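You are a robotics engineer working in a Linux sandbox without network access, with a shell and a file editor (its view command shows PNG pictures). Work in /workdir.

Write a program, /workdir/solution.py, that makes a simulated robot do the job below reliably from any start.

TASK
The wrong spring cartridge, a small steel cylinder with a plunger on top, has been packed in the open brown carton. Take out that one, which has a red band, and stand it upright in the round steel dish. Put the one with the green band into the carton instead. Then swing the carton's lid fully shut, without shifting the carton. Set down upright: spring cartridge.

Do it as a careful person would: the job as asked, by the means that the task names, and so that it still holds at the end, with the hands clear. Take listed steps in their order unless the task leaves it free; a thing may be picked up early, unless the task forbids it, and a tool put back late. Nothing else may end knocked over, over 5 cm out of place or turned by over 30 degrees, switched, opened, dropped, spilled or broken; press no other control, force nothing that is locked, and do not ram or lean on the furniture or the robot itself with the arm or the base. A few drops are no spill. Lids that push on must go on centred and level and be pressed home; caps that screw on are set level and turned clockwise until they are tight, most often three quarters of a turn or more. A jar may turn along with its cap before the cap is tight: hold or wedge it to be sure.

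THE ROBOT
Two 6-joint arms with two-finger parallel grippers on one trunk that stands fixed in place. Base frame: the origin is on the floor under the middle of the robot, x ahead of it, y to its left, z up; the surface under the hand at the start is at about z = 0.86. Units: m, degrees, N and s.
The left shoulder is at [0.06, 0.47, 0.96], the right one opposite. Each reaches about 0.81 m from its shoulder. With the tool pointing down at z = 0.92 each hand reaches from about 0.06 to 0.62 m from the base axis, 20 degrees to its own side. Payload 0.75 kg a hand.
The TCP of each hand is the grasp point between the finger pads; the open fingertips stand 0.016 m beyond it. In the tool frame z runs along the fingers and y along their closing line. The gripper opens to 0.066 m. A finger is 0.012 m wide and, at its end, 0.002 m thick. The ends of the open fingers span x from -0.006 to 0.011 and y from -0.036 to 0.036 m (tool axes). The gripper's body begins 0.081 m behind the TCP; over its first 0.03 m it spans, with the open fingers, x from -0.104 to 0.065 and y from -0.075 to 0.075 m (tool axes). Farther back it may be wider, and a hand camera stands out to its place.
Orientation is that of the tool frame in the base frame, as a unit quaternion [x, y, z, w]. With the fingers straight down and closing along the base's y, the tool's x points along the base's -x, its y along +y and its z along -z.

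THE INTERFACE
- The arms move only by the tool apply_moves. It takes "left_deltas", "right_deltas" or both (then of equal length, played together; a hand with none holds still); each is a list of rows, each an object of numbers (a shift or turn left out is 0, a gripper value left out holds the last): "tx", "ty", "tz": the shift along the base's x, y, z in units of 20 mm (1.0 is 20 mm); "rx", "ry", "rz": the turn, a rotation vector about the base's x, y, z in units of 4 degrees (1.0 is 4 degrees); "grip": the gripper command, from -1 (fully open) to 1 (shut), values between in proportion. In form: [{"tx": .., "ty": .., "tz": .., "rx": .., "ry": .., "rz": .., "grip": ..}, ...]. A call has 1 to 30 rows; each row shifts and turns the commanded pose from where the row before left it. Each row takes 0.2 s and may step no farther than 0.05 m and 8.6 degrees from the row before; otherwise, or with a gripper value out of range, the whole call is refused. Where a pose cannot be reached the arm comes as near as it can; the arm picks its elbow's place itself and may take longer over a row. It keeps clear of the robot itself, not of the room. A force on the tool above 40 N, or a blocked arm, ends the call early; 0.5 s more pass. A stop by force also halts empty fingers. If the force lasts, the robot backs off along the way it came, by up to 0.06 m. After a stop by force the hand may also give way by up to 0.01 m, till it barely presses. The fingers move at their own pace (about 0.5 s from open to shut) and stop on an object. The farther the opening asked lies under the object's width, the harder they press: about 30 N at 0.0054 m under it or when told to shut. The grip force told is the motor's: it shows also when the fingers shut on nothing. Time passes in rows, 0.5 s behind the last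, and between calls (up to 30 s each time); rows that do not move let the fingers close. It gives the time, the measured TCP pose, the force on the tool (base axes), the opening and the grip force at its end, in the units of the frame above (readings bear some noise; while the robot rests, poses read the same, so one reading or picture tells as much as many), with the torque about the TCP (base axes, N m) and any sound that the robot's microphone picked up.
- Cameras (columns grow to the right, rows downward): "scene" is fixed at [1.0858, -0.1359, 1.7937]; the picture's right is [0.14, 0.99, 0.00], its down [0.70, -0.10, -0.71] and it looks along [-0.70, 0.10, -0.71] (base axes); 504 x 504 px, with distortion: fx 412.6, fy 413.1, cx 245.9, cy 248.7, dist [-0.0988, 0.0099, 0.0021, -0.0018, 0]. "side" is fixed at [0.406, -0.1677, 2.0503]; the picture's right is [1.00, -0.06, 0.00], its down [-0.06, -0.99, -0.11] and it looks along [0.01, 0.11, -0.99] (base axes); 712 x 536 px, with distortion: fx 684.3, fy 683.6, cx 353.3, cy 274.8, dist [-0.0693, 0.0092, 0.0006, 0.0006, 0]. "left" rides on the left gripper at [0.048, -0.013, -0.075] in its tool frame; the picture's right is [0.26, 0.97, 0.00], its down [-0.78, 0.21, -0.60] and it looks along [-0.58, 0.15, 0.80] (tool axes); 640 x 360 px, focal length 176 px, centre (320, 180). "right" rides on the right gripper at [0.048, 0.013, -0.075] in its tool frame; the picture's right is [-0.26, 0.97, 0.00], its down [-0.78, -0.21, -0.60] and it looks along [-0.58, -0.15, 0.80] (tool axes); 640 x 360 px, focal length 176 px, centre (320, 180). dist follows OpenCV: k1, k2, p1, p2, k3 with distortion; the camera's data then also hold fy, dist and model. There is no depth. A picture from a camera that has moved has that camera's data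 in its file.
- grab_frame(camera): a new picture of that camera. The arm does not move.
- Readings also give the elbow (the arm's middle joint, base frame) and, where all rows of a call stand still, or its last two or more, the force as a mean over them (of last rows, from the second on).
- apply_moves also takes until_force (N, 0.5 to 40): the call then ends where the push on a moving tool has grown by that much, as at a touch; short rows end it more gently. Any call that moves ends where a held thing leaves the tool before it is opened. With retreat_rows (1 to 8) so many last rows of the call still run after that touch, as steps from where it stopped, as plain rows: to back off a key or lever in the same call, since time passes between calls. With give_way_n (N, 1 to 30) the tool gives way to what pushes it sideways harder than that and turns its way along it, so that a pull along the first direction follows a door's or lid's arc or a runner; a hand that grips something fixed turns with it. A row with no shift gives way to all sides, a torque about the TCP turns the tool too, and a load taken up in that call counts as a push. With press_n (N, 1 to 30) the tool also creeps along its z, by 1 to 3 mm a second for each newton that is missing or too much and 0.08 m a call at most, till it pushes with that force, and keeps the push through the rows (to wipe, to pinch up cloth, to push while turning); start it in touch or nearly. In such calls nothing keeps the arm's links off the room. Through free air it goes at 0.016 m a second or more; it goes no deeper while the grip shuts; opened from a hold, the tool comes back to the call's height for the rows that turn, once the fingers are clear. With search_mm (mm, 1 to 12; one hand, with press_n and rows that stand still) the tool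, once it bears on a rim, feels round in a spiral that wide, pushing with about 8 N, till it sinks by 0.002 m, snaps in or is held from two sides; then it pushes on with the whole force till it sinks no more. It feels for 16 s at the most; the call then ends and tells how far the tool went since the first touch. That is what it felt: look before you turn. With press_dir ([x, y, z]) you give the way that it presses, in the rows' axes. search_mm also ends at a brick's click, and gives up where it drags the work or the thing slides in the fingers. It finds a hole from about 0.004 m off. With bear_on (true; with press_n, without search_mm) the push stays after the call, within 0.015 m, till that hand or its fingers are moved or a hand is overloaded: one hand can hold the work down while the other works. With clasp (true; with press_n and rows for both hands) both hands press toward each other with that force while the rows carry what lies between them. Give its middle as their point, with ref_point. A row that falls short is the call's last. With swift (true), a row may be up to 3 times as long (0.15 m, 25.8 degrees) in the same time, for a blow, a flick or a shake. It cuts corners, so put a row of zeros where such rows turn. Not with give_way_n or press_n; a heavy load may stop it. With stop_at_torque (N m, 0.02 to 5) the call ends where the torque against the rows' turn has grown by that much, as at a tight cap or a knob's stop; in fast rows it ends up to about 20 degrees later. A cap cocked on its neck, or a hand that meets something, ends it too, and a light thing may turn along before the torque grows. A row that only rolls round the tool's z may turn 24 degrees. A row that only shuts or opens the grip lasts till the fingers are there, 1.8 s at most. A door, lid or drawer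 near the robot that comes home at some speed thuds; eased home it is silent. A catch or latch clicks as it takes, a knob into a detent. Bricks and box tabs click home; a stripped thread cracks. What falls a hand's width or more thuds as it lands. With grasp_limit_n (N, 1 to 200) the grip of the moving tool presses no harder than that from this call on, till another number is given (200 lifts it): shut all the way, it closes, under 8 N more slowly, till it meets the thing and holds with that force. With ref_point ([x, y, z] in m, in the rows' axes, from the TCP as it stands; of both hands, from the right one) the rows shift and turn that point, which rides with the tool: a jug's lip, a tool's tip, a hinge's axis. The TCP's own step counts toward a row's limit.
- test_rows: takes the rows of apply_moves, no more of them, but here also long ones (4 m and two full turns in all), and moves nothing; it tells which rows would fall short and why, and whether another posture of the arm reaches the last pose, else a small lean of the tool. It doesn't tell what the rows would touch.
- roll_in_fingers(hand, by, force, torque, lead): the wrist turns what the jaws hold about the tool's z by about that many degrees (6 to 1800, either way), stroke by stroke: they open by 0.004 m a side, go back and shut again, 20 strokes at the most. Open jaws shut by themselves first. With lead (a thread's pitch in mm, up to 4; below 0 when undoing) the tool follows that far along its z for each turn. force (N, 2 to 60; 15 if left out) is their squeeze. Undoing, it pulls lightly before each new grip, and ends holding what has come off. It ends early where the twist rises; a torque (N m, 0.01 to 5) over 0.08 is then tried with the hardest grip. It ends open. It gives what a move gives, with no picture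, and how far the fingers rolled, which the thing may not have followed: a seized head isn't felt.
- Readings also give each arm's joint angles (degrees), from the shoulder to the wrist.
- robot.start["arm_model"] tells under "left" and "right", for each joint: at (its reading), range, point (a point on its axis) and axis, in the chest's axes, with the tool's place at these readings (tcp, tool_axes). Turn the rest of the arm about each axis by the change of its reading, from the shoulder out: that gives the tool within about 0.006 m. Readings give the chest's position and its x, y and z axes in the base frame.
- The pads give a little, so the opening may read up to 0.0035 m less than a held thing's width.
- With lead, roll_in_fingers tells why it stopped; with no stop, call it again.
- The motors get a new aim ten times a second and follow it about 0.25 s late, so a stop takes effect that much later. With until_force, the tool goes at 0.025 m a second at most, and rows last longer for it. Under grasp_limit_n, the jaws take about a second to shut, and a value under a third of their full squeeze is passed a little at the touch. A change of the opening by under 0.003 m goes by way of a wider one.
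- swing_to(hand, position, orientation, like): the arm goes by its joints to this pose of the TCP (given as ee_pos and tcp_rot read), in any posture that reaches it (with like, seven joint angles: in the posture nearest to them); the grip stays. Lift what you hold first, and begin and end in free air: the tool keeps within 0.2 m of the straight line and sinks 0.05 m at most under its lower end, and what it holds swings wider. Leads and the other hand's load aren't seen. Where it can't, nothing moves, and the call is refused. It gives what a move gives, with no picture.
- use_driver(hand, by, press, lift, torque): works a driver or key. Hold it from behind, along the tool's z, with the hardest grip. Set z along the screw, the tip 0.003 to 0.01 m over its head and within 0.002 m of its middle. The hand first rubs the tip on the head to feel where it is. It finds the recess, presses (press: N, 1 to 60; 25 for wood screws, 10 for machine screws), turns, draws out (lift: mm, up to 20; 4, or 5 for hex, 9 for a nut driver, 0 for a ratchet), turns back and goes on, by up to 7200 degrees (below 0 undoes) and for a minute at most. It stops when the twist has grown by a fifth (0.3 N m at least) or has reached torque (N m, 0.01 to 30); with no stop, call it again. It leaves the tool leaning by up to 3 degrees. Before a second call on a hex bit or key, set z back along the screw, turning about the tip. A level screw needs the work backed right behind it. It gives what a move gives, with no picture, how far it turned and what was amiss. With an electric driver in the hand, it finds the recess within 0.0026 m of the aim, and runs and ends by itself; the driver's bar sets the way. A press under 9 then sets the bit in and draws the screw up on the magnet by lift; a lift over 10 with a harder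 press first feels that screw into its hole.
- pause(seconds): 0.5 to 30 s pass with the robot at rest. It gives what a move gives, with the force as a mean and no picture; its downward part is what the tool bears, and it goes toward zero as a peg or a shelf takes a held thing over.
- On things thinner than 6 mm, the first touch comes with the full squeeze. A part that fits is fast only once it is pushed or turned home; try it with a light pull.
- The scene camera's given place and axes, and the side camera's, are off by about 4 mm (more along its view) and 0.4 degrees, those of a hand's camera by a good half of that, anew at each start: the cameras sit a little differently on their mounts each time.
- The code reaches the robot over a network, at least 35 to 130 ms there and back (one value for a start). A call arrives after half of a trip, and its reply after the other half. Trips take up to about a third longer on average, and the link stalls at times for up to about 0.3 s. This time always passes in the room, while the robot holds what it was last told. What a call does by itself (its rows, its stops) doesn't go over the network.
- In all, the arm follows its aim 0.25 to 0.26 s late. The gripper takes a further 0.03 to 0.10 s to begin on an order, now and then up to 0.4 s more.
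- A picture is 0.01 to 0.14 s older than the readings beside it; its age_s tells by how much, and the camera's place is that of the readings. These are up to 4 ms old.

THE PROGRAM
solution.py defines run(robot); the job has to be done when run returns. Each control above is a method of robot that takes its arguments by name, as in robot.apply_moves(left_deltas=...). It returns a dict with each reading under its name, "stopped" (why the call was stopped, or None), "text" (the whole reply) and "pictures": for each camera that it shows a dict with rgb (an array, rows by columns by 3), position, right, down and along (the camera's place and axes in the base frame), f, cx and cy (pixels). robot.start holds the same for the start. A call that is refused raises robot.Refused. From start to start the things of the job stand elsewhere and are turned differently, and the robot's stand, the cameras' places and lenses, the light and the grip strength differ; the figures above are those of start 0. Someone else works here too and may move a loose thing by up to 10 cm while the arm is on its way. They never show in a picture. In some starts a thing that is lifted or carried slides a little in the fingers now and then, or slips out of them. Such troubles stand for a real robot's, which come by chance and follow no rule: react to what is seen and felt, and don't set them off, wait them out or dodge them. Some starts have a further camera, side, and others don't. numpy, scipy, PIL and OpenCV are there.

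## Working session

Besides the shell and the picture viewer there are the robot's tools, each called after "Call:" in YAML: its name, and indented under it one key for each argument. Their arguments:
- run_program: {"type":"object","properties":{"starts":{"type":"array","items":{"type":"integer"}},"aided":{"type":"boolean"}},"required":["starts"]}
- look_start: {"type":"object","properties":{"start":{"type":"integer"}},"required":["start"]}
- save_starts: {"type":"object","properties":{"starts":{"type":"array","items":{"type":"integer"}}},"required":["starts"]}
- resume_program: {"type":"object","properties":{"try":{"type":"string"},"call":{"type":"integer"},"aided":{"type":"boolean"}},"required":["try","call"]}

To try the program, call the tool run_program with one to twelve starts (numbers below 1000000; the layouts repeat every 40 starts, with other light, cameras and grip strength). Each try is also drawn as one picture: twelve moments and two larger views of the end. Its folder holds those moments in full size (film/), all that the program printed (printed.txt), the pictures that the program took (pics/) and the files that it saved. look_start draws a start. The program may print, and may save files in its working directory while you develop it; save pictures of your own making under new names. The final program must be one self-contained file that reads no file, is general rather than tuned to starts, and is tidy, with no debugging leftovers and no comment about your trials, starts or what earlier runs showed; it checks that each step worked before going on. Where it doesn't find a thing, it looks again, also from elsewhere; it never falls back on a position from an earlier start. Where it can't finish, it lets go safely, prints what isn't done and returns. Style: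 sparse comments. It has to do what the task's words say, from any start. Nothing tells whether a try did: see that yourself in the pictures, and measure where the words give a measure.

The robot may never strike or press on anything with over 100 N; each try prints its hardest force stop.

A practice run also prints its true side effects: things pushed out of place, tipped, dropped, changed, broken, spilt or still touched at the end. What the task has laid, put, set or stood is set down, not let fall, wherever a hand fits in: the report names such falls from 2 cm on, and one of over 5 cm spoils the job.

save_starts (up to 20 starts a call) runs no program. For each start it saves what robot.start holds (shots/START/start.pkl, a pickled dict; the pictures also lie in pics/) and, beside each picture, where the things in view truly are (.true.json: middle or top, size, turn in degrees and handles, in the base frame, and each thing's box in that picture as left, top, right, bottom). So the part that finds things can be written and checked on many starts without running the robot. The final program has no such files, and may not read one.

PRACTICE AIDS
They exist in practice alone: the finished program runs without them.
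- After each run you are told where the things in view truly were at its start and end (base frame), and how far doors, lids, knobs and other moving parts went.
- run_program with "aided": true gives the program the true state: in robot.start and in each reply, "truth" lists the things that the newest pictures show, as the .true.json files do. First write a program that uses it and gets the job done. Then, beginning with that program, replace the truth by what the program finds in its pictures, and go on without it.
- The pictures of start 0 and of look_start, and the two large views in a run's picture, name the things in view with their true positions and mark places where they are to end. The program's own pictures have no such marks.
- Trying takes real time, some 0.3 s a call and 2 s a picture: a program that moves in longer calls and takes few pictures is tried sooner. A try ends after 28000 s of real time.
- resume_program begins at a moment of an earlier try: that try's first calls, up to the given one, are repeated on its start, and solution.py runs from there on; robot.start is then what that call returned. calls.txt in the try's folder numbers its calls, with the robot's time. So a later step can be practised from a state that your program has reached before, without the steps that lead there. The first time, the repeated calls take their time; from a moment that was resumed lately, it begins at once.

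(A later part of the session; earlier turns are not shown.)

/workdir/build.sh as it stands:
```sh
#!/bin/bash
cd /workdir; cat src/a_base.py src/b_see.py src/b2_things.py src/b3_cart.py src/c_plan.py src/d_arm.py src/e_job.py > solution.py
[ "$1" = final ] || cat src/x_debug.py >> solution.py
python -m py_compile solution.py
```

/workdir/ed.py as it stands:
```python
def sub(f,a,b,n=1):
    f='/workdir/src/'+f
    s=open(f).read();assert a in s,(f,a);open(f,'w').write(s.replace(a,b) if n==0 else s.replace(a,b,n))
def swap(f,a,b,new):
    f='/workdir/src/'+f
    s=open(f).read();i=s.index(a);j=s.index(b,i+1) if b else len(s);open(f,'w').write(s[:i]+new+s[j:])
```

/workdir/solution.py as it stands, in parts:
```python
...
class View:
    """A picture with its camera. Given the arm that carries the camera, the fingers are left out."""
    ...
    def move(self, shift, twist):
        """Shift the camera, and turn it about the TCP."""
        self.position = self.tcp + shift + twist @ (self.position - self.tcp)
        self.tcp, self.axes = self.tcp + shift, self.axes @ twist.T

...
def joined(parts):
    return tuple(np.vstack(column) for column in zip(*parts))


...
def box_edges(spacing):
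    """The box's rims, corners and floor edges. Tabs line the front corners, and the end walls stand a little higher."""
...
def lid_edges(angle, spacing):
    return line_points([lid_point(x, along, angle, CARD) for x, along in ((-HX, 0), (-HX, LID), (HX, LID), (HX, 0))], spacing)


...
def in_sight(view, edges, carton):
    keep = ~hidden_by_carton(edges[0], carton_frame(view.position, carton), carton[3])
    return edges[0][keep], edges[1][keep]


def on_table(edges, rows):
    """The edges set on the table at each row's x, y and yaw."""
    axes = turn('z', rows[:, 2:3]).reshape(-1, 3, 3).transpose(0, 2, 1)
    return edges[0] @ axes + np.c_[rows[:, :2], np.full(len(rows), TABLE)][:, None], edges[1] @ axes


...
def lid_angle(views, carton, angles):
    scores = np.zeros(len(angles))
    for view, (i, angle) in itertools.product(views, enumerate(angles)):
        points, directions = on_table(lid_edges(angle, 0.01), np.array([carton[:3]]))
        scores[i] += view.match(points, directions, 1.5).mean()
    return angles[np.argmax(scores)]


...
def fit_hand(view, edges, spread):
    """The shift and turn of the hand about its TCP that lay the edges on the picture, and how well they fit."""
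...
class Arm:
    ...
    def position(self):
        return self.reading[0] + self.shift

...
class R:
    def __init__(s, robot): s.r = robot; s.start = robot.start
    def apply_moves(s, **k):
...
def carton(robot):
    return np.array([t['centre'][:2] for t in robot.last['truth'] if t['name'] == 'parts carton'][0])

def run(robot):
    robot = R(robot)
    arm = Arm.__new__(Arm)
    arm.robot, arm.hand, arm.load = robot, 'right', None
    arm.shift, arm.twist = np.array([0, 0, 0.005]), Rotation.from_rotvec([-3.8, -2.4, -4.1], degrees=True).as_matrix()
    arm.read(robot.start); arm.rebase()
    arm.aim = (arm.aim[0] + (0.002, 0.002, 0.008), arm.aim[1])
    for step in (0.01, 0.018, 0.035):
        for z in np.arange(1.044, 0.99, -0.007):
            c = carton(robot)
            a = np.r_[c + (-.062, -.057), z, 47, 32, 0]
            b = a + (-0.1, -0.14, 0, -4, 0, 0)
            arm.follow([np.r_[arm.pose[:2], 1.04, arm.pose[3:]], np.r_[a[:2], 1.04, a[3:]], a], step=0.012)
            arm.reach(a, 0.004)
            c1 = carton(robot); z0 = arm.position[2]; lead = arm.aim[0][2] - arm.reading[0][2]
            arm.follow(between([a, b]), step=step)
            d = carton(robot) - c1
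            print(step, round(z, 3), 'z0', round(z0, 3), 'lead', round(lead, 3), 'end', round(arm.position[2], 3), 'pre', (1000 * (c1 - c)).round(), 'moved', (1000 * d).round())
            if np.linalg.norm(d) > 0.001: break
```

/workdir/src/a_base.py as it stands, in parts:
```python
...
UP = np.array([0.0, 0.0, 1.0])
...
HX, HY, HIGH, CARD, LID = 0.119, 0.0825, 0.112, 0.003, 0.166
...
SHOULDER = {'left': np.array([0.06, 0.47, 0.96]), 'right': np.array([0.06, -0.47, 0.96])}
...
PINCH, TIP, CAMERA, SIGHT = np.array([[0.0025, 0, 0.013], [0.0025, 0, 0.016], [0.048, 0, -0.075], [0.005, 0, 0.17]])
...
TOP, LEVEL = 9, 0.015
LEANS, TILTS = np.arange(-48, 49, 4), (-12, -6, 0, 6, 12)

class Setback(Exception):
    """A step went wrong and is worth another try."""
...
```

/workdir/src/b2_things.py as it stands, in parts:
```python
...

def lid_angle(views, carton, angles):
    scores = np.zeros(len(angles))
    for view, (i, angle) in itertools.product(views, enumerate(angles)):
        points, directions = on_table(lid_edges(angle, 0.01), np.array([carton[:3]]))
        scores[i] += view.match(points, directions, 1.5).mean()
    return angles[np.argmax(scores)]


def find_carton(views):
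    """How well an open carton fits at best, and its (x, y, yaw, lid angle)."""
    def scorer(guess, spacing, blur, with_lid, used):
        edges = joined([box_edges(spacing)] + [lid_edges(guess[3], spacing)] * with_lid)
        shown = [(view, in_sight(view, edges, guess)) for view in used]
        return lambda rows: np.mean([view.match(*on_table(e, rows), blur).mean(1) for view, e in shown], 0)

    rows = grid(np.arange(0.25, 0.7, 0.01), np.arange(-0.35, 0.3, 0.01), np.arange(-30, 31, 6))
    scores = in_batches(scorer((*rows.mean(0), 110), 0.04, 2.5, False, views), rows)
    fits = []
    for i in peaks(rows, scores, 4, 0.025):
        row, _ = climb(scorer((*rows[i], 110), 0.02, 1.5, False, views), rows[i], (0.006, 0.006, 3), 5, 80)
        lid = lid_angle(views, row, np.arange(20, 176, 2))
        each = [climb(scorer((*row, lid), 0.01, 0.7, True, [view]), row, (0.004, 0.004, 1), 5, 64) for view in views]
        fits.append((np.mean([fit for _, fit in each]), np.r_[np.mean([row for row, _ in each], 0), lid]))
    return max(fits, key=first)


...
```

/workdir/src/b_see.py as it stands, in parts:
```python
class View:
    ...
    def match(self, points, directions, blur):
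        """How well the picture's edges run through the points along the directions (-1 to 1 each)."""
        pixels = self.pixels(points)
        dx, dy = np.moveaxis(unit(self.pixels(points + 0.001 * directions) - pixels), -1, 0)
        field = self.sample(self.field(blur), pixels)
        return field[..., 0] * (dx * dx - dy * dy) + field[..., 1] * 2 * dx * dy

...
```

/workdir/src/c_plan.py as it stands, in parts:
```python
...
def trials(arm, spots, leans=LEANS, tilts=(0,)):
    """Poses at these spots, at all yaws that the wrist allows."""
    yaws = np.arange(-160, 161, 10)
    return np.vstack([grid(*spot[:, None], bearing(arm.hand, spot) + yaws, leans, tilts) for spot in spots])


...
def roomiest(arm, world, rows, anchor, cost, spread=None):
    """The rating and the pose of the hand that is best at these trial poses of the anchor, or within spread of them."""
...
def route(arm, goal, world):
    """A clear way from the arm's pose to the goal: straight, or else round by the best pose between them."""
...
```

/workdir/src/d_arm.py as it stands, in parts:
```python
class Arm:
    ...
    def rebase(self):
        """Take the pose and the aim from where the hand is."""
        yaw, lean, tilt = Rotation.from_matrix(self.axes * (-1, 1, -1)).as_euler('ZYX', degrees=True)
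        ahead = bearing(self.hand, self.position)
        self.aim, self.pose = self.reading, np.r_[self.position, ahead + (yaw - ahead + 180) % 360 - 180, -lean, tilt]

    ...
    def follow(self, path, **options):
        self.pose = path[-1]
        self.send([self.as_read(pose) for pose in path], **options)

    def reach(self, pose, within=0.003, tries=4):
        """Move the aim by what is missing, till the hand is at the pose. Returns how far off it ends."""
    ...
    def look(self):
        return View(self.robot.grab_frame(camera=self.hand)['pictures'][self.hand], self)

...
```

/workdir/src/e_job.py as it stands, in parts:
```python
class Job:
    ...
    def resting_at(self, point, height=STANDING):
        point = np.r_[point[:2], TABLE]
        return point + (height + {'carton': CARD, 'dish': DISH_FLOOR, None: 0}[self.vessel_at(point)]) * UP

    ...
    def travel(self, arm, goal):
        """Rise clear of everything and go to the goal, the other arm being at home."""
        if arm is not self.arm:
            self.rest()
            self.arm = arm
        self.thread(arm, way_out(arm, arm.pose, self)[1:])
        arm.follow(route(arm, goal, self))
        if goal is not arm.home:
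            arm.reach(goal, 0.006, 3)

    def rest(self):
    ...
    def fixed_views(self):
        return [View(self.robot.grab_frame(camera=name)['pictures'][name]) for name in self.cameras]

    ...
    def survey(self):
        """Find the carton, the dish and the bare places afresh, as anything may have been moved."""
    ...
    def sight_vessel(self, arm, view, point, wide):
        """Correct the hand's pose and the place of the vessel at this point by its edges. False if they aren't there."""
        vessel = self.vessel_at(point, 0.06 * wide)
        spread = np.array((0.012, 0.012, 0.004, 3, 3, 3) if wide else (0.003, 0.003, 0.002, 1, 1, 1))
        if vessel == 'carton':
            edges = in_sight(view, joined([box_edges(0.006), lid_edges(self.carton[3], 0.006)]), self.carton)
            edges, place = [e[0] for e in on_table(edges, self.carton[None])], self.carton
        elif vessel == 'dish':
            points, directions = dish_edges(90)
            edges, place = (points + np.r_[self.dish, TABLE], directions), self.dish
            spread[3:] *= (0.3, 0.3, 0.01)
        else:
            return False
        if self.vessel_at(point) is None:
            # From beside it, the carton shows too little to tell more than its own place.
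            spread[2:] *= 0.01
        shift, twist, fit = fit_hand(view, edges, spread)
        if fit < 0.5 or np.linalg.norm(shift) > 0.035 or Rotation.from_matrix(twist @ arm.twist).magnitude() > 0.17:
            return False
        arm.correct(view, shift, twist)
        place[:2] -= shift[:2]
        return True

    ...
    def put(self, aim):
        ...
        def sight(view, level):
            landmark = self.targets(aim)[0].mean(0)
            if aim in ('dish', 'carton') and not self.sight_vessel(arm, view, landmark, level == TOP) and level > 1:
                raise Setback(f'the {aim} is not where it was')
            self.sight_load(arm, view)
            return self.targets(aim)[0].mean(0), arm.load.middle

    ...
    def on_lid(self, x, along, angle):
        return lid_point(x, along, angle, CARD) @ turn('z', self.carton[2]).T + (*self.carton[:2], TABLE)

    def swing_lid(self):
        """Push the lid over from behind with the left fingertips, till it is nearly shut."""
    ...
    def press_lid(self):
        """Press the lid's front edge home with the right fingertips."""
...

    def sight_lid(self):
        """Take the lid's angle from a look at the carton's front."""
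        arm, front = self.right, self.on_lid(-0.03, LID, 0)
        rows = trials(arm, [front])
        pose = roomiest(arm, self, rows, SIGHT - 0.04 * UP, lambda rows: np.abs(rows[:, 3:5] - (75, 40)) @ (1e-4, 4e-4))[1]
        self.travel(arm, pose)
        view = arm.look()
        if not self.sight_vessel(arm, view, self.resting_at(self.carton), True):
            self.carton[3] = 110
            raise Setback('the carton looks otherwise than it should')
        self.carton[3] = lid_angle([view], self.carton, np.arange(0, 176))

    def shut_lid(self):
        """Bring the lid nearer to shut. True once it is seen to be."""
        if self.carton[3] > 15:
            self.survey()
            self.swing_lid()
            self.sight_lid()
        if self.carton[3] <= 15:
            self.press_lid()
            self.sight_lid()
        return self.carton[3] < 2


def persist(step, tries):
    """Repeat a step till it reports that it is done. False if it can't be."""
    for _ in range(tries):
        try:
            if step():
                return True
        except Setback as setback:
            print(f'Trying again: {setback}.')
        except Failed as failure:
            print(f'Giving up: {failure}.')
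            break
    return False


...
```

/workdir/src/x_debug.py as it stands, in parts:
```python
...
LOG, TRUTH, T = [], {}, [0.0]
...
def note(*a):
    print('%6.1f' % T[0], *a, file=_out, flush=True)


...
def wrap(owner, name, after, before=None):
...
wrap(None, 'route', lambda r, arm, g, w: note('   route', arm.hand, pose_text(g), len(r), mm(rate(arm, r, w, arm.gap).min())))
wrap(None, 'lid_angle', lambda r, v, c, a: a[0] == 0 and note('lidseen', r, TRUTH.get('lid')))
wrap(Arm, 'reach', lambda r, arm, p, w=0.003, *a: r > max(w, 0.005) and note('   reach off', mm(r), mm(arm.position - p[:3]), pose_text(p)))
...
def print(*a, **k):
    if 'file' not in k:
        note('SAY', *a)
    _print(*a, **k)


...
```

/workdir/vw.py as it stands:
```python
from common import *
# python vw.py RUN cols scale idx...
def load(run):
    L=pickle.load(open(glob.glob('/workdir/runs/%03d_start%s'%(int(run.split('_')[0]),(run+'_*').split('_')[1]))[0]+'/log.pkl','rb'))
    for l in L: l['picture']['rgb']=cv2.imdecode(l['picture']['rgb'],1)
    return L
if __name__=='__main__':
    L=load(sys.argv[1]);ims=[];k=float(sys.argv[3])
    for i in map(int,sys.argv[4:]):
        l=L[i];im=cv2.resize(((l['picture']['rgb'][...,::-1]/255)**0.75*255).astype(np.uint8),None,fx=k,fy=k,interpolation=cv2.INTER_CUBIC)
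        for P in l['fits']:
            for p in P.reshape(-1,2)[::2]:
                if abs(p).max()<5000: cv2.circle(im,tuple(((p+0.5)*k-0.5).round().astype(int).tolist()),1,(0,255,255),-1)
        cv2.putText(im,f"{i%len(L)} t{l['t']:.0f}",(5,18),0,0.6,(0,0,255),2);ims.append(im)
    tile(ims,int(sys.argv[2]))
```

```bash
cd /workdir && sed -i 's/s.r = robot; s.start = robot.start/s.r = robot; s.last = s.start = robot.start/' solution.py && sed -i "s/            if np.linalg.norm(d) > 0.001: break/            if np.linalg.norm(d) > 0.001: break\n    print(robot.last['text'][:900])/" solution.py && tail -28 solution.py
```

```text
    def __init__(s, robot): s.r = robot; s.last = s.start = robot.start
    def apply_moves(s, **k):
        s.last = s.r.apply_moves(**k)
        return s.last

def carton(robot):
    return np.array([t['centre'][:2] for t in robot.last['truth'] if t['name'] == 'parts carton'][0])

def run(robot):
    robot = R(robot)
    arm = Arm.__new__(Arm)
    arm.robot, arm.hand, arm.load = robot, 'right', None
    arm.shift, arm.twist = np.array([0, 0, 0.005]), Rotation.from_rotvec([-3.8, -2.4, -4.1], degrees=True).as_matrix()
    arm.read(robot.start); arm.rebase()
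    arm.aim = (arm.aim[0] + (0.002, 0.002, 0.008), arm.aim[1])
    for step in (0.01, 0.018, 0.035):
        for z in np.arange(1.044, 0.99, -0.007):
            c = carton(robot)
            a = np.r_[c + (-.062, -.057), z, 47, 32, 0]
            b = a + (-0.1, -0.14, 0, -4, 0, 0)
            arm.follow([np.r_[arm.pose[:2], 1.04, arm.pose[3:]], np.r_[a[:2], 1.04, a[3:]], a], step=0.012)
            arm.reach(a, 0.004)
            c1 = carton(robot); z0 = arm.position[2]; lead = arm.aim[0][2] - arm.reading[0][2]
            arm.follow(between([a, b]), step=step)
            d = carton(robot) - c1
            print(step, round(z, 3), 'z0', round(z0, 3), 'lead', round(lead, 3), 'end', round(arm.position[2], 3), 'pre', (1000 * (c1 - c)).round(), 'moved', (1000 * d).round())
            if np.linalg.norm(d) > 0.001: break
    print(robot.last['text'][:900])
```

Call:
resume_program:
  try: "020_start45"
  call: 5
  aided: true

```text
start 45: the program ran to its end; ended at 145 s after 54 calls; force stops 0; side effects: carton was pushed out of place; picture: runs/025_start45/film.png
truly, at the start (base frame, m): spring cartridge middle [0.55, 0.051, 0.876], turned -90.0 degrees; dish top [0.553, -0.142, 0.874], turned -77.0 degrees; spring cartridge middle [0.357, -0.235, 0.873], turned -18.0 degrees; parts carton middle [0.55, 0.05, 0.916], turned 0.0 degrees; carton lid middle [0.55, 0.161, 1.054], turned to 110.1 degrees (shut 0.0, open 175.0); cartridge plunger middle [0.357, -0.235, 0.892], slid to -0.0 (shut 0.0, open 0.009); carton tuck flap middle [0.55, 0.177, 1.128], turned to -4.0 degrees (shut -4.0, open 35.0); lifting lever middle [0.679, 0.321, 1.044], turned to 0.0 degrees (shut 0.0, open 30.0); gauge zero key middle [0.679, 0.385, 0.985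], slid to -0.0 (shut 0.0, open 0.002); gauge spindle middle [0.689, 0.385, 0.998], slid to -0.0 (shut 0.0, open 0.03)
truly, at the end (base frame, m): spring cartridge middle [0.442, -0.041, 0.876], turned -60.0 degrees; dish top [0.548, -0.163, 0.874], turned -57.0 degrees; spring cartridge middle [0.357, -0.235, 0.873], turned -18.0 degrees; parts carton middle [0.442, -0.043, 0.916], turned 30.0 degrees; carton lid middle [0.37, 0.08, 1.034], turned to 135.5 degrees (shut 0.0, open 175.0); cartridge plunger middle [0.357, -0.235, 0.892], slid to -0.0 (shut 0.0, open 0.009); cartridge plunger middle [0.442, -0.041, 0.895], slid to -0.0 (shut 0.0, open 0.009); steel parts dish middle [0.548, -0.163, 0.881], turned -57.0 degrees; carton tuck flap middle [0.347, 0.12, 1.094], turned to -4.0 degrees (shut -4.0, open 35.0); lifting lever middle [0.679, 0.321, 1.044], turned to 0.0 degrees (shut 0.0, open 30.0); gauge zero key middle [0.679, 0.385, 0.985], slid to -0.0 (shut 0.0, open 0.002); bagged timing belt middle [0.716, -0.258, 0.867], turned -11.0 degrees; gauge spindle middle [0.689, 0.385, 0.998], slid to -0.0 (shut 0.0, open 0.03); bagged timing belt middle [0.72, -0.33, 0.865], turned 16.0 degrees; short adjusting bolt middle [0.74, -0.19, 0.863], turned -112.0 degrees
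truly, parts that move: carton lid turns from 0 (shut) to 175 (open) degrees: 110.1 at the start, 110.1 to 135.5 on the way, 135.5 at the end; cartridge plunger slides from 0 (shut) to 9 (open) mm: -0 at the start, -0 to -0 on the way, -0 at the end; carton tuck flap turns from -4 (shut) to 35 (open) degrees: -4 at the start, -4 to -4 on the way, -4 at the end; lifting lever turns from 0 (shut) to 30 (open) degrees: 0 at the start, 0 to 0 on the way, 0 at the end; gauge zero key slides from 0 (shut) to 2 (open) mm: -0 at the start, -0 to -0 on the way, -0 at the end; gauge spindle slides from 0 (shut) to 30 (open) mm: -0 at the start, -0 to -0 on the way, -0 at the end
0.01 1.044 z0 1.042 lead 0.032 end 1.031 pre [0. 0.] moved [0. 0.]
0.01 1.037 z0 1.036 lead 0.008 end 1.023 pre [0. 0.] moved [0. 0.]
0.01 1.03 z0 1.028 lead 0.008 end 1.018 pre [0. 0.] moved [0. 0.]
0.01 1.023 z0 1.023 lead 0.007 end 1.01 pre [0. 0.] moved [-10. -21.]
0.018 1.044 z0 1.043 lead 0.008 end 1.033 pre [0. 0.] moved [0. 0.]
0.018 1.037 z0 1.037 lead 0.007 end 1.024 pre [0. 0.] moved [0. 0.]
0.018 1.03 z0 1.03 lead 0.007 end 1.018 pre [0. 0.] moved [0. 0.]
0.018 1.023 z0 1.02 lead 0.009 end 1.011 pre [0. 0.] moved [0. 0.]
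0.018 1.016 z0 1.016 lead 0.007 end 1.004 pre [0. 0.] moved [-62. -48.]
0.035 1.044 z0 1.043 lead 0.005 end 1.038 pre [0. 0.] moved [0. 0.]
0.035 1.037 z0 1.037 lead 0.006 end 1.031 pre [0. 0.] moved [0. 0.]
0.035 1.03 z0 1.03 lead 0.004 end 1.024 pre [0. 0.] moved [0. 0.]
0.035 1.023 z0 1.023 lead 0.005 end 1.017 pre [0. 0.] moved [0. 0.]
0.035 1.016 z0 1.013 lead 0.007 end 1.01 pre [0. 0.] moved [0. 0.]
0.035 1.009 z0 1.007 lead 0.007 end 1.005 pre [0. 0.] moved [-36. -24.]
t: 145.3
left_ee_pos: [0.3009, 0.47, 1.1584]
left_tcp_rot: [0.002, 1.0, 0.002, -0.003]
left_wrist_force: [-0.3, 0.0, 0.5]
left_ft_torque: [0.01, 0.01, -0.02]
left_finger_gap: 0.0661
left_gripper_force: 0.1
left_joint angles: [0.1, -19.2, 0.0, 90.7, -0.2, 108.9, -0.2]
left_elbow: [0.0181, 0.47, 1.2629]
right_ee_pos: [0.3186, -0.2256, 0.9996]
right_tcp_rot: [-0.386, 0.876, 0.144, 0.251]
right_wrist_force: [8.1, 9.3, -0.2]
right_ft_torque: [0.18, -0.41, -0.05]
right_finger_gap: 0.0661
right_gripper_force: 0.1
right_joint angles: [38.8, -18.0, 0.0, 127.0, 13.1, 39.1, -16.8]
right_elbow: [0.032, -0.492, 1.264]
right joints allow a turn about the tool's z of: [190.0, -160.0]
chest position: [-0.0, 0.0, 0.9601]
chest axes: [[1.0, 0.0, 0.0], [0.0, 1.0, 0.0], [0.0, 0.0, 1.0]]
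```

```bash
cd /workdir && ./build.sh final && cat common.py && cat > t_lid.py <<'E'
from vw import *
from solution import *
import sys
def view_of(l):
    a=l['arm'];arm=SimpleNamespace(position=a.position,axes=a.axes,gap=a.gap,shift=a.shift,twist=a.twist,mount=np.zeros(3))
    return View(l['picture'],arm)
for run in ('20_45','20_51','20_71','20_74','20_41'):
    L=load(run)
    idx=[i for i,l in enumerate(L) if l['camera']=='right' and 'arm' in l and l['fits'] and len(l['fits'][0])>200 and l['arm'].position[2]>1.0]
    for i in idx[:1]+idx[-3:]:
        l=L[i];c=l['truth']['carton'];res=[]
        for hyp in (4,110):
            v=view_of(l);carton=np.array([c[0]/1000,c[1]/1000,c[2],hyp])
            edges = in_sight(v, joined([box_edges(0.006), lid_edges(hyp, 0.006)]), carton)
            edges=[e[0] for e in on_table(edges, carton[None])]
            shift,twist,fit=fit_hand(v,edges,np.array((0.012,0.012,0.004,3,3,3)))
            v.move(shift,twist)
            res.append((hyp,round(fit,2),int(lid_angle([v],carton,np.arange(0,176)))))
        print(run,i,'true',l['truth']['lid'],res)
E
OMP_NUM_THREADS=1 python t_lid.py
```

```text
import glob,pickle,json,types,time,sys,os
exec(''.join(open(f).read() for f in sorted(glob.glob('/workdir/src/[a-e]*.py'))))
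np.set_printoptions(precision=2,suppress=True,linewidth=170)
def shot(s):
    st=pickle.load(open(f'shots/{s}/start.pkl','rb'));th={}
    for c in st['pictures']:
        for x in json.load(open(f'shots/{s}/pics/000_{c}.true.json'))['things']:
            n=x['name']
            if n=='spring cartridge': n='red' if x['centre'][2]>0.875 else 'green'
            th[n]=np.array(x.get('centre',x.get('top')))
    return st,th
def hview(l,h='right'):
    p,R,g=l['arm'];return View(l['pictures'][h],types.SimpleNamespace(position=p,axes=R,gap=g))
def draw(v,pts,scale=2,crop=None,gamma=0.8):
    im=(v.rgb**gamma*255*(0.6+0.4*v.free[...,None])).astype(np.uint8)[...,::-1]
    o=np.zeros(2)
    if crop is not None:
        c,r=crop;o=np.array(c).round().astype(int)-r
        im=cv2.copyMakeBorder(im,400,400,400,400,0)[o[1]+400:o[1]+400+2*r,o[0]+400:o[0]+400+2*r]
    im=cv2.resize(im,None,fx=scale,fy=scale,interpolation=cv2.INTER_CUBIC)
    for P,col in zip(pts,((0,255,255),(255,0,255),(0,255,0))):
        for p in v.pixels(np.reshape(P,(-1,3))):
            if np.abs(p).max()<5000: cv2.circle(im,tuple(((p-o+0.5)*scale-0.5).round().astype(int).tolist()),1,col,-1)
    return im
def tile(ims,cols,out='v/a.png'):
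    h=max(i.shape[0] for i in ims);w=max(i.shape[1] for i in ims)
    M=np.zeros(((len(ims)+cols-1)//cols*h,cols*w,3),np.uint8)
    for k,i in enumerate(ims): M[k//cols*h:k//cols*h+i.shape[0],k%cols*w:k%cols*w+i.shape[1]]=i
    cv2.imwrite(out,M)
20_45 2 true 110.1 [(4, 0.68, 1), (110, 0.64, 0)]
20_45 50 true 112.2 [(4, 0.61, 2), (110, 0.68, 0)]
20_45 56 true 3.8 [(4, 0.65, 4), (110, 0.37, 0)]
20_45 57 true -0.0 [(4, 0.57, 4), (110, 0.45, 0)]
20_51 2 true 110.1 [(4, 0.6, 1), (110, 0.7, 0)]
20_51 65 true 2.1 [(4, 0.57, 3), (110, 0.36, 0)]
20_51 80 true 2.1 [(4, 0.61, 3), (110, 0.36, 1)]
20_51 95 true -0.0 [(4, 0.53, 4), (110, 0.37, 0)]
20_71 2 true 110.1 [(4, 0.58, 1), (110, 0.71, 0)]
20_71 31 true 110.2 [(4, 0.59, 2), (110, 0.72, 0)]
20_71 37 true 3.8 [(4, 0.73, 4), (110, 0.46, 0)]
20_71 38 true -0.0 [(4, 0.57, 4), (110, 0.55, 0)]
20_74 2 true 110.1 [(4, 0.54, 3), (110, 0.66, 0)]
20_74 38 true 110.2 [(4, 0.54, 2), (110, 0.67, 0)]
20_74 44 true 3.9 [(4, 0.75, 0), (110, 0.52, 3)]
20_74 45 true -0.0 [(4, 0.56, 4), (110, 0.56, 0)]
20_41 2 true 110.1 [(4, 0.64, 1), (110, 0.68, 0)]
20_41 45 true 110.2 [(4, 0.65, 3), (110, 0.62, 1)]
20_41 51 true 3.8 [(4, 0.73, 4), (110, 0.43, 0)]
20_41 52 true -0.0 [(4, 0.59, 4), (110, 0.46, 0)]
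```

```bash
cd /workdir && diff -rq src old/src_v20; cat > t_lid.py <<'E'
from vw import *
import sys
def view_of(l):
    a=l['arm'];arm=SimpleNamespace(position=a.position,axes=a.axes,gap=a.gap,shift=a.shift,twist=a.twist,mount=np.zeros(3))
    return View(l['picture'],arm)
for run in sys.argv[1:]:
    L=load(run)
    for i,l in enumerate(L):
        if l['camera']!='right' or 'arm' not in l or l['truth']['lid']>20 or not l['fits']: continue
        c=l['truth']['carton'];res=[]
        for hyp in (0,2,4,8):
            v=view_of(l);carton=np.array([c[0]/1000,c[1]/1000,c[2],hyp])
            edges = in_sight(v, joined([box_edges(0.006), lid_edges(hyp, 0.006)]), carton)
            edges=[e[0] for e in on_table(edges, carton[None])]
            shift,twist,fit=fit_hand(v,edges,np.array((0.012,0.012,0.004,3,3,3)))
            v.move(shift,twist)
            res.append(f'{hyp}:{fit:.2f}>{int(lid_angle([v],carton,np.arange(0,30)))}')
        print(run,i,'true',l['truth']['lid'],*res,flush=True)
E
OMP_NUM_THREADS=1 python t_lid.py 20_45 20_71 20_74 20_41 20_47 > /tmp/a.txt & OMP_NUM_THREADS=1 python t_lid.py 20_73 20_75 20_76 20_77 20_78 > /tmp/b.txt; wait; cat /tmp/a.txt /tmp/b.txt; python vw.py 20_74 2 1.0 44 45
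```

```text
20_45 56 true 3.8 0:0.67>0 2:0.69>2 4:0.65>4 8:0.50>8
20_45 57 true -0.0 0:0.75>0 2:0.65>2 4:0.57>4 8:0.49>0
20_71 37 true 3.8 0:0.70>0 2:0.75>2 4:0.73>4 8:0.59>0
20_71 38 true -0.0 0:0.79>0 2:0.71>2 4:0.57>4 8:0.49>0
20_74 44 true 3.9 0:0.70>0 2:0.72>2 4:0.75>0 8:0.67>3
20_74 45 true -0.0 0:0.79>0 2:0.68>2 4:0.56>4 8:0.48>0
20_41 51 true 3.8 0:0.68>0 2:0.76>2 4:0.73>4 8:0.52>8
20_41 52 true -0.0 0:0.80>0 2:0.71>2 4:0.59>4 8:0.51>0
20_47 60 true 3.8 0:0.73>0 2:0.74>2 4:0.69>4 8:0.51>0
20_47 61 true -0.0 0:0.77>0 2:0.68>2 4:0.56>4 8:0.47>0
20_73 42 true 3.8 0:0.71>3 2:0.76>2 4:0.76>4 8:0.65>3
20_73 43 true -0.0 0:0.78>0 2:0.69>2 4:0.60>4 8:0.47>0
20_75 45 true 3.8 0:0.71>3 2:0.78>3 4:0.74>4 8:0.54>8
20_75 46 true -0.0 0:0.81>0 2:0.71>2 4:0.53>4 8:0.46>0
20_76 44 true 3.9 0:0.71>0 2:0.74>2 4:0.69>4 8:0.58>0
20_76 45 true -0.0 0:0.80>0 2:0.67>2 4:0.52>0 8:0.47>0
20_77 35 true 3.8 0:0.69>0 2:0.73>2 4:0.73>3 8:0.58>0
20_77 36 true -0.0 0:0.78>0 2:0.68>2 4:0.55>4 8:0.48>0
20_78 43 true 3.9 0:0.69>0 2:0.75>3 4:0.77>4 8:0.60>3
20_78 44 true -0.0 0:0.80>0 2:0.70>2 4:0.57>4 8:0.50>0
```

View /workdir/v/a.png

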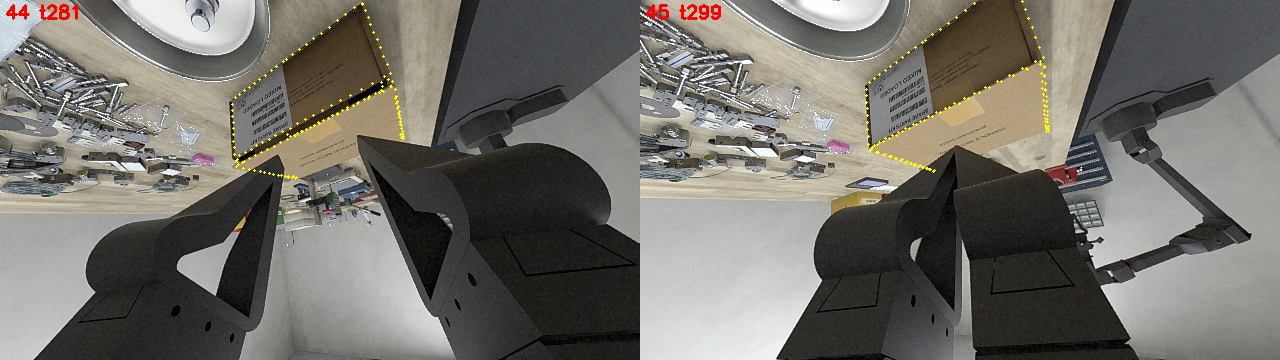

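```bash
cd /workdir && cat > t_lid2.py <<'E'
from vw import *
def best(v,carton):
    A=np.arange(24,176,2);s=[v.match(*on_table(lid_edges(a,0.01),np.array([carton[:3]])),1.5).mean() for a in A]
    return int(A[np.argmax(s)]),round(float(max(s)),2)
op=[];cl=[]
for d in sorted(glob.glob('runs/01[89]*')+glob.glob('runs/020*')):
    try: L=load(d[5:8]+'_'+d[14:])
    except Exception as e: continue
    sc=[l for l in L if l['camera']=='scene' and 'carton' in l['truth']]
    for l in sc[:1]+[x for x in sc if x['truth']['lid']<20]+sc[-1:]:
        v=View(l['picture']);c=l['truth']['carton']
        if l['truth']['lid']>20:
            row=find_carton([v])[1] if l is sc[0] else row
            op.append(best(v,row))
        else: cl.append(best(v,row))
print(sorted(op,key=lambda x:x[1]));print(sorted(cl,key=lambda x:x[1]))
E
OMP_NUM_THREADS=1 python t_lid2.py
```

```text
[(94, 0.45), (108, 0.69), (110, 0.73), (108, 0.75), (110, 0.76), (110, 0.76), (108, 0.77), (110, 0.77), (108, 0.78), (108, 0.78), (108, 0.78), (108, 0.79), (110, 0.79), (112, 0.79), (112, 0.79), (110, 0.8), (110, 0.8), (110, 0.8), (110, 0.8), (110, 0.81), (110, 0.81), (110, 0.82), (110, 0.82), (112, 0.82), (110, 0.82), (110, 0.82), (110, 0.83), (110, 0.83), (110, 0.83), (110, 0.83), (110, 0.83), (110, 0.83), (110, 0.83), (110, 0.83), (110, 0.84), (112, 0.84), (110, 0.84), (110, 0.85), (110, 0.85), (110, 0.85), (112, 0.85), (110, 0.86), (110, 0.87), (110, 0.89), (110, 0.9), (110, 0.91), (110, 0.91), (110, 0.93), (110, 0.94), (110, 0.97), (110, 0.97)]
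[(122, 0.07), (120, 0.11), (120, 0.12), (64, 0.29), (64, 0.3), (64, 0.3), (62, 0.3), (62, 0.3), (64, 0.3), (62, 0.31), (62, 0.31), (62, 0.31), (62, 0.31), (62, 0.32), (62, 0.35), (62, 0.37)]
```

```bash
cd /workdir && python - <<'E'
from ed import *
swap('b2_things.py','def lid_angle(','def find_carton(','''def carton_edges(view, carton):
    """The edges of the carton and its lid that show in the view (base frame)."""
    edges = in_sight(view, joined([box_edges(0.006), lid_edges(carton[3], 0.006)]), carton)
    return [column[0] for column in on_table(edges, np.array([carton]))]


def open_lid(views, carton):
    """How well an open lid fits on this carton at best, and its angle."""
    def fit(angle):
        edges = on_table(lid_edges(angle, 0.01), np.array([carton[:3]]))
        return np.mean([view.match(*edges, 1.5).mean() for view in views])

    return max((fit(angle), angle) for angle in range(20, 176, 2))


''')
sub('b2_things.py',"lid = lid_angle(views, row, np.arange(20, 176, 2))","lid = open_lid(views, row)[1]")
sub('a_base.py',"LEANS, TILTS =","""# How far off a hand may be (shifts and turns) at a first look and at a later one, and how far it may sag per reach squared.
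WIDE, NARROW, SAG = (0.012, 0.012, 0.004, 3, 3, 3), (0.003, 0.003, 0.002, 1, 1, 1), 0.075
LEANS, TILTS =""")
sub('e_job.py',"""        spread = np.array((0.012, 0.012, 0.004, 3, 3, 3) if wide else (0.003, 0.003, 0.002, 1, 1, 1))
        if vessel == 'carton':
            edges = in_sight(view, joined([box_edges(0.006), lid_edges(self.carton[3], 0.006)]), self.carton)
            edges, place = [e[0] for e in on_table(edges, self.carton[None])], self.carton
""","""        spread = np.array(WIDE if wide else NARROW)
        if vessel == 'carton':
            edges, place = carton_edges(view, self.carton), self.carton
""")
sub('e_job.py',"magnitude() > 0.17:","magnitude() > 0.24:")
sub('e_job.py',"""        arm.follow(route(arm, goal, self))
        if goal is not arm.home:
            arm.reach(goal, 0.006, 3)
""","""        path = route(arm, goal, self)[1:]
        stretch, left = (np.linalg.norm(path[:, :2] - point[:2], axis=1) for point in (SHOULDER[arm.hand], goal))
        path[:, 2] += SAG * stretch ** 2 * np.minimum(left / 0.15, 1)
        arm.follow(path)
        if goal is not arm.home and arm.reach(goal, 0.006, 3) > 0.012:
            # Aims out of reach leave the robot's own aim elsewhere than it is thought to be.
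            arm.rebase()
            arm.reach(goal, 0.006, 3)
""")
sub('e_job.py',"""            if aim in ('dish', 'carton') and not self.sight_vessel(arm, view, landmark, level == TOP) and level > 1:
                raise Setback(f'the {aim} is not where it was')
""","""            if aim in ('dish', 'carton'):
                seen = any(self.sight_vessel(arm, view, landmark, wide) for wide in sorted({level == TOP, level > 1}))
                # From higher up, a hand that leans far doesn't have the dish in view.
                if not seen and 1 < level <= (TOP if aim == 'carton' else 3):
                    raise Setback(f'the {aim} is not where it was')
""")
swap('e_job.py',"    def sight_lid(self):","def persist(",'''    def sight_lid(self):
        """Take the lid's angle from afar if it stands open, else from a look at the carton's front."""
        arm, front = self.right, self.on_lid(-0.03, LID, 0)
        rows = trials(arm, [front])
        pose = roomiest(arm, self, rows, SIGHT - 0.04 * UP, lambda rows: np.abs(rows[:, 3:5] - (75, 40)) @ (1e-4, 4e-4))[1]
        self.travel(arm, pose)
        fit, self.carton[3] = open_lid(self.fixed_views()[:1], self.carton)
        if fit < 0.53:
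            view = arm.look()
            self.carton[3] = max((0, 3, 7, 12), key=lambda lid: fit_hand(view, carton_edges(view, (*self.carton[:3], lid)), WIDE)[2])
            if not self.sight_vessel(arm, view, self.resting_at(self.carton), True):
                raise Setback('the carton looks otherwise than it should')

    def shut_lid(self):
        """Bring the lid nearer to shut. True once it is seen to be."""
        if self.carton[3] > 15:
            self.survey()
            self.swing_lid()
            self.sight_lid()
        if self.carton[3] <= 15:
            self.press_lid()
            self.sight_lid()
        return self.carton[3] == 0


''')
sub('x_debug.py',"wrap(None, 'lid_angle', lambda r, v, c, a: a[0] == 0 and note('lidseen', r, TRUTH.get('lid')))",
"wrap(Job, 'sight_lid', lambda r, j: note('lidseen', j.carton[3], TRUTH.get('lid'), 'open', round(OPENFIT[-1], 2)))\nOPENFIT = []\nwrap(None, 'open_lid', lambda r, *a: OPENFIT.append(r[0]))\nwrap(Arm, 'rebase', lambda r, a: T[0] and note('!! rebase'))")
E
./build.sh && echo ok
```

```text
ok
```

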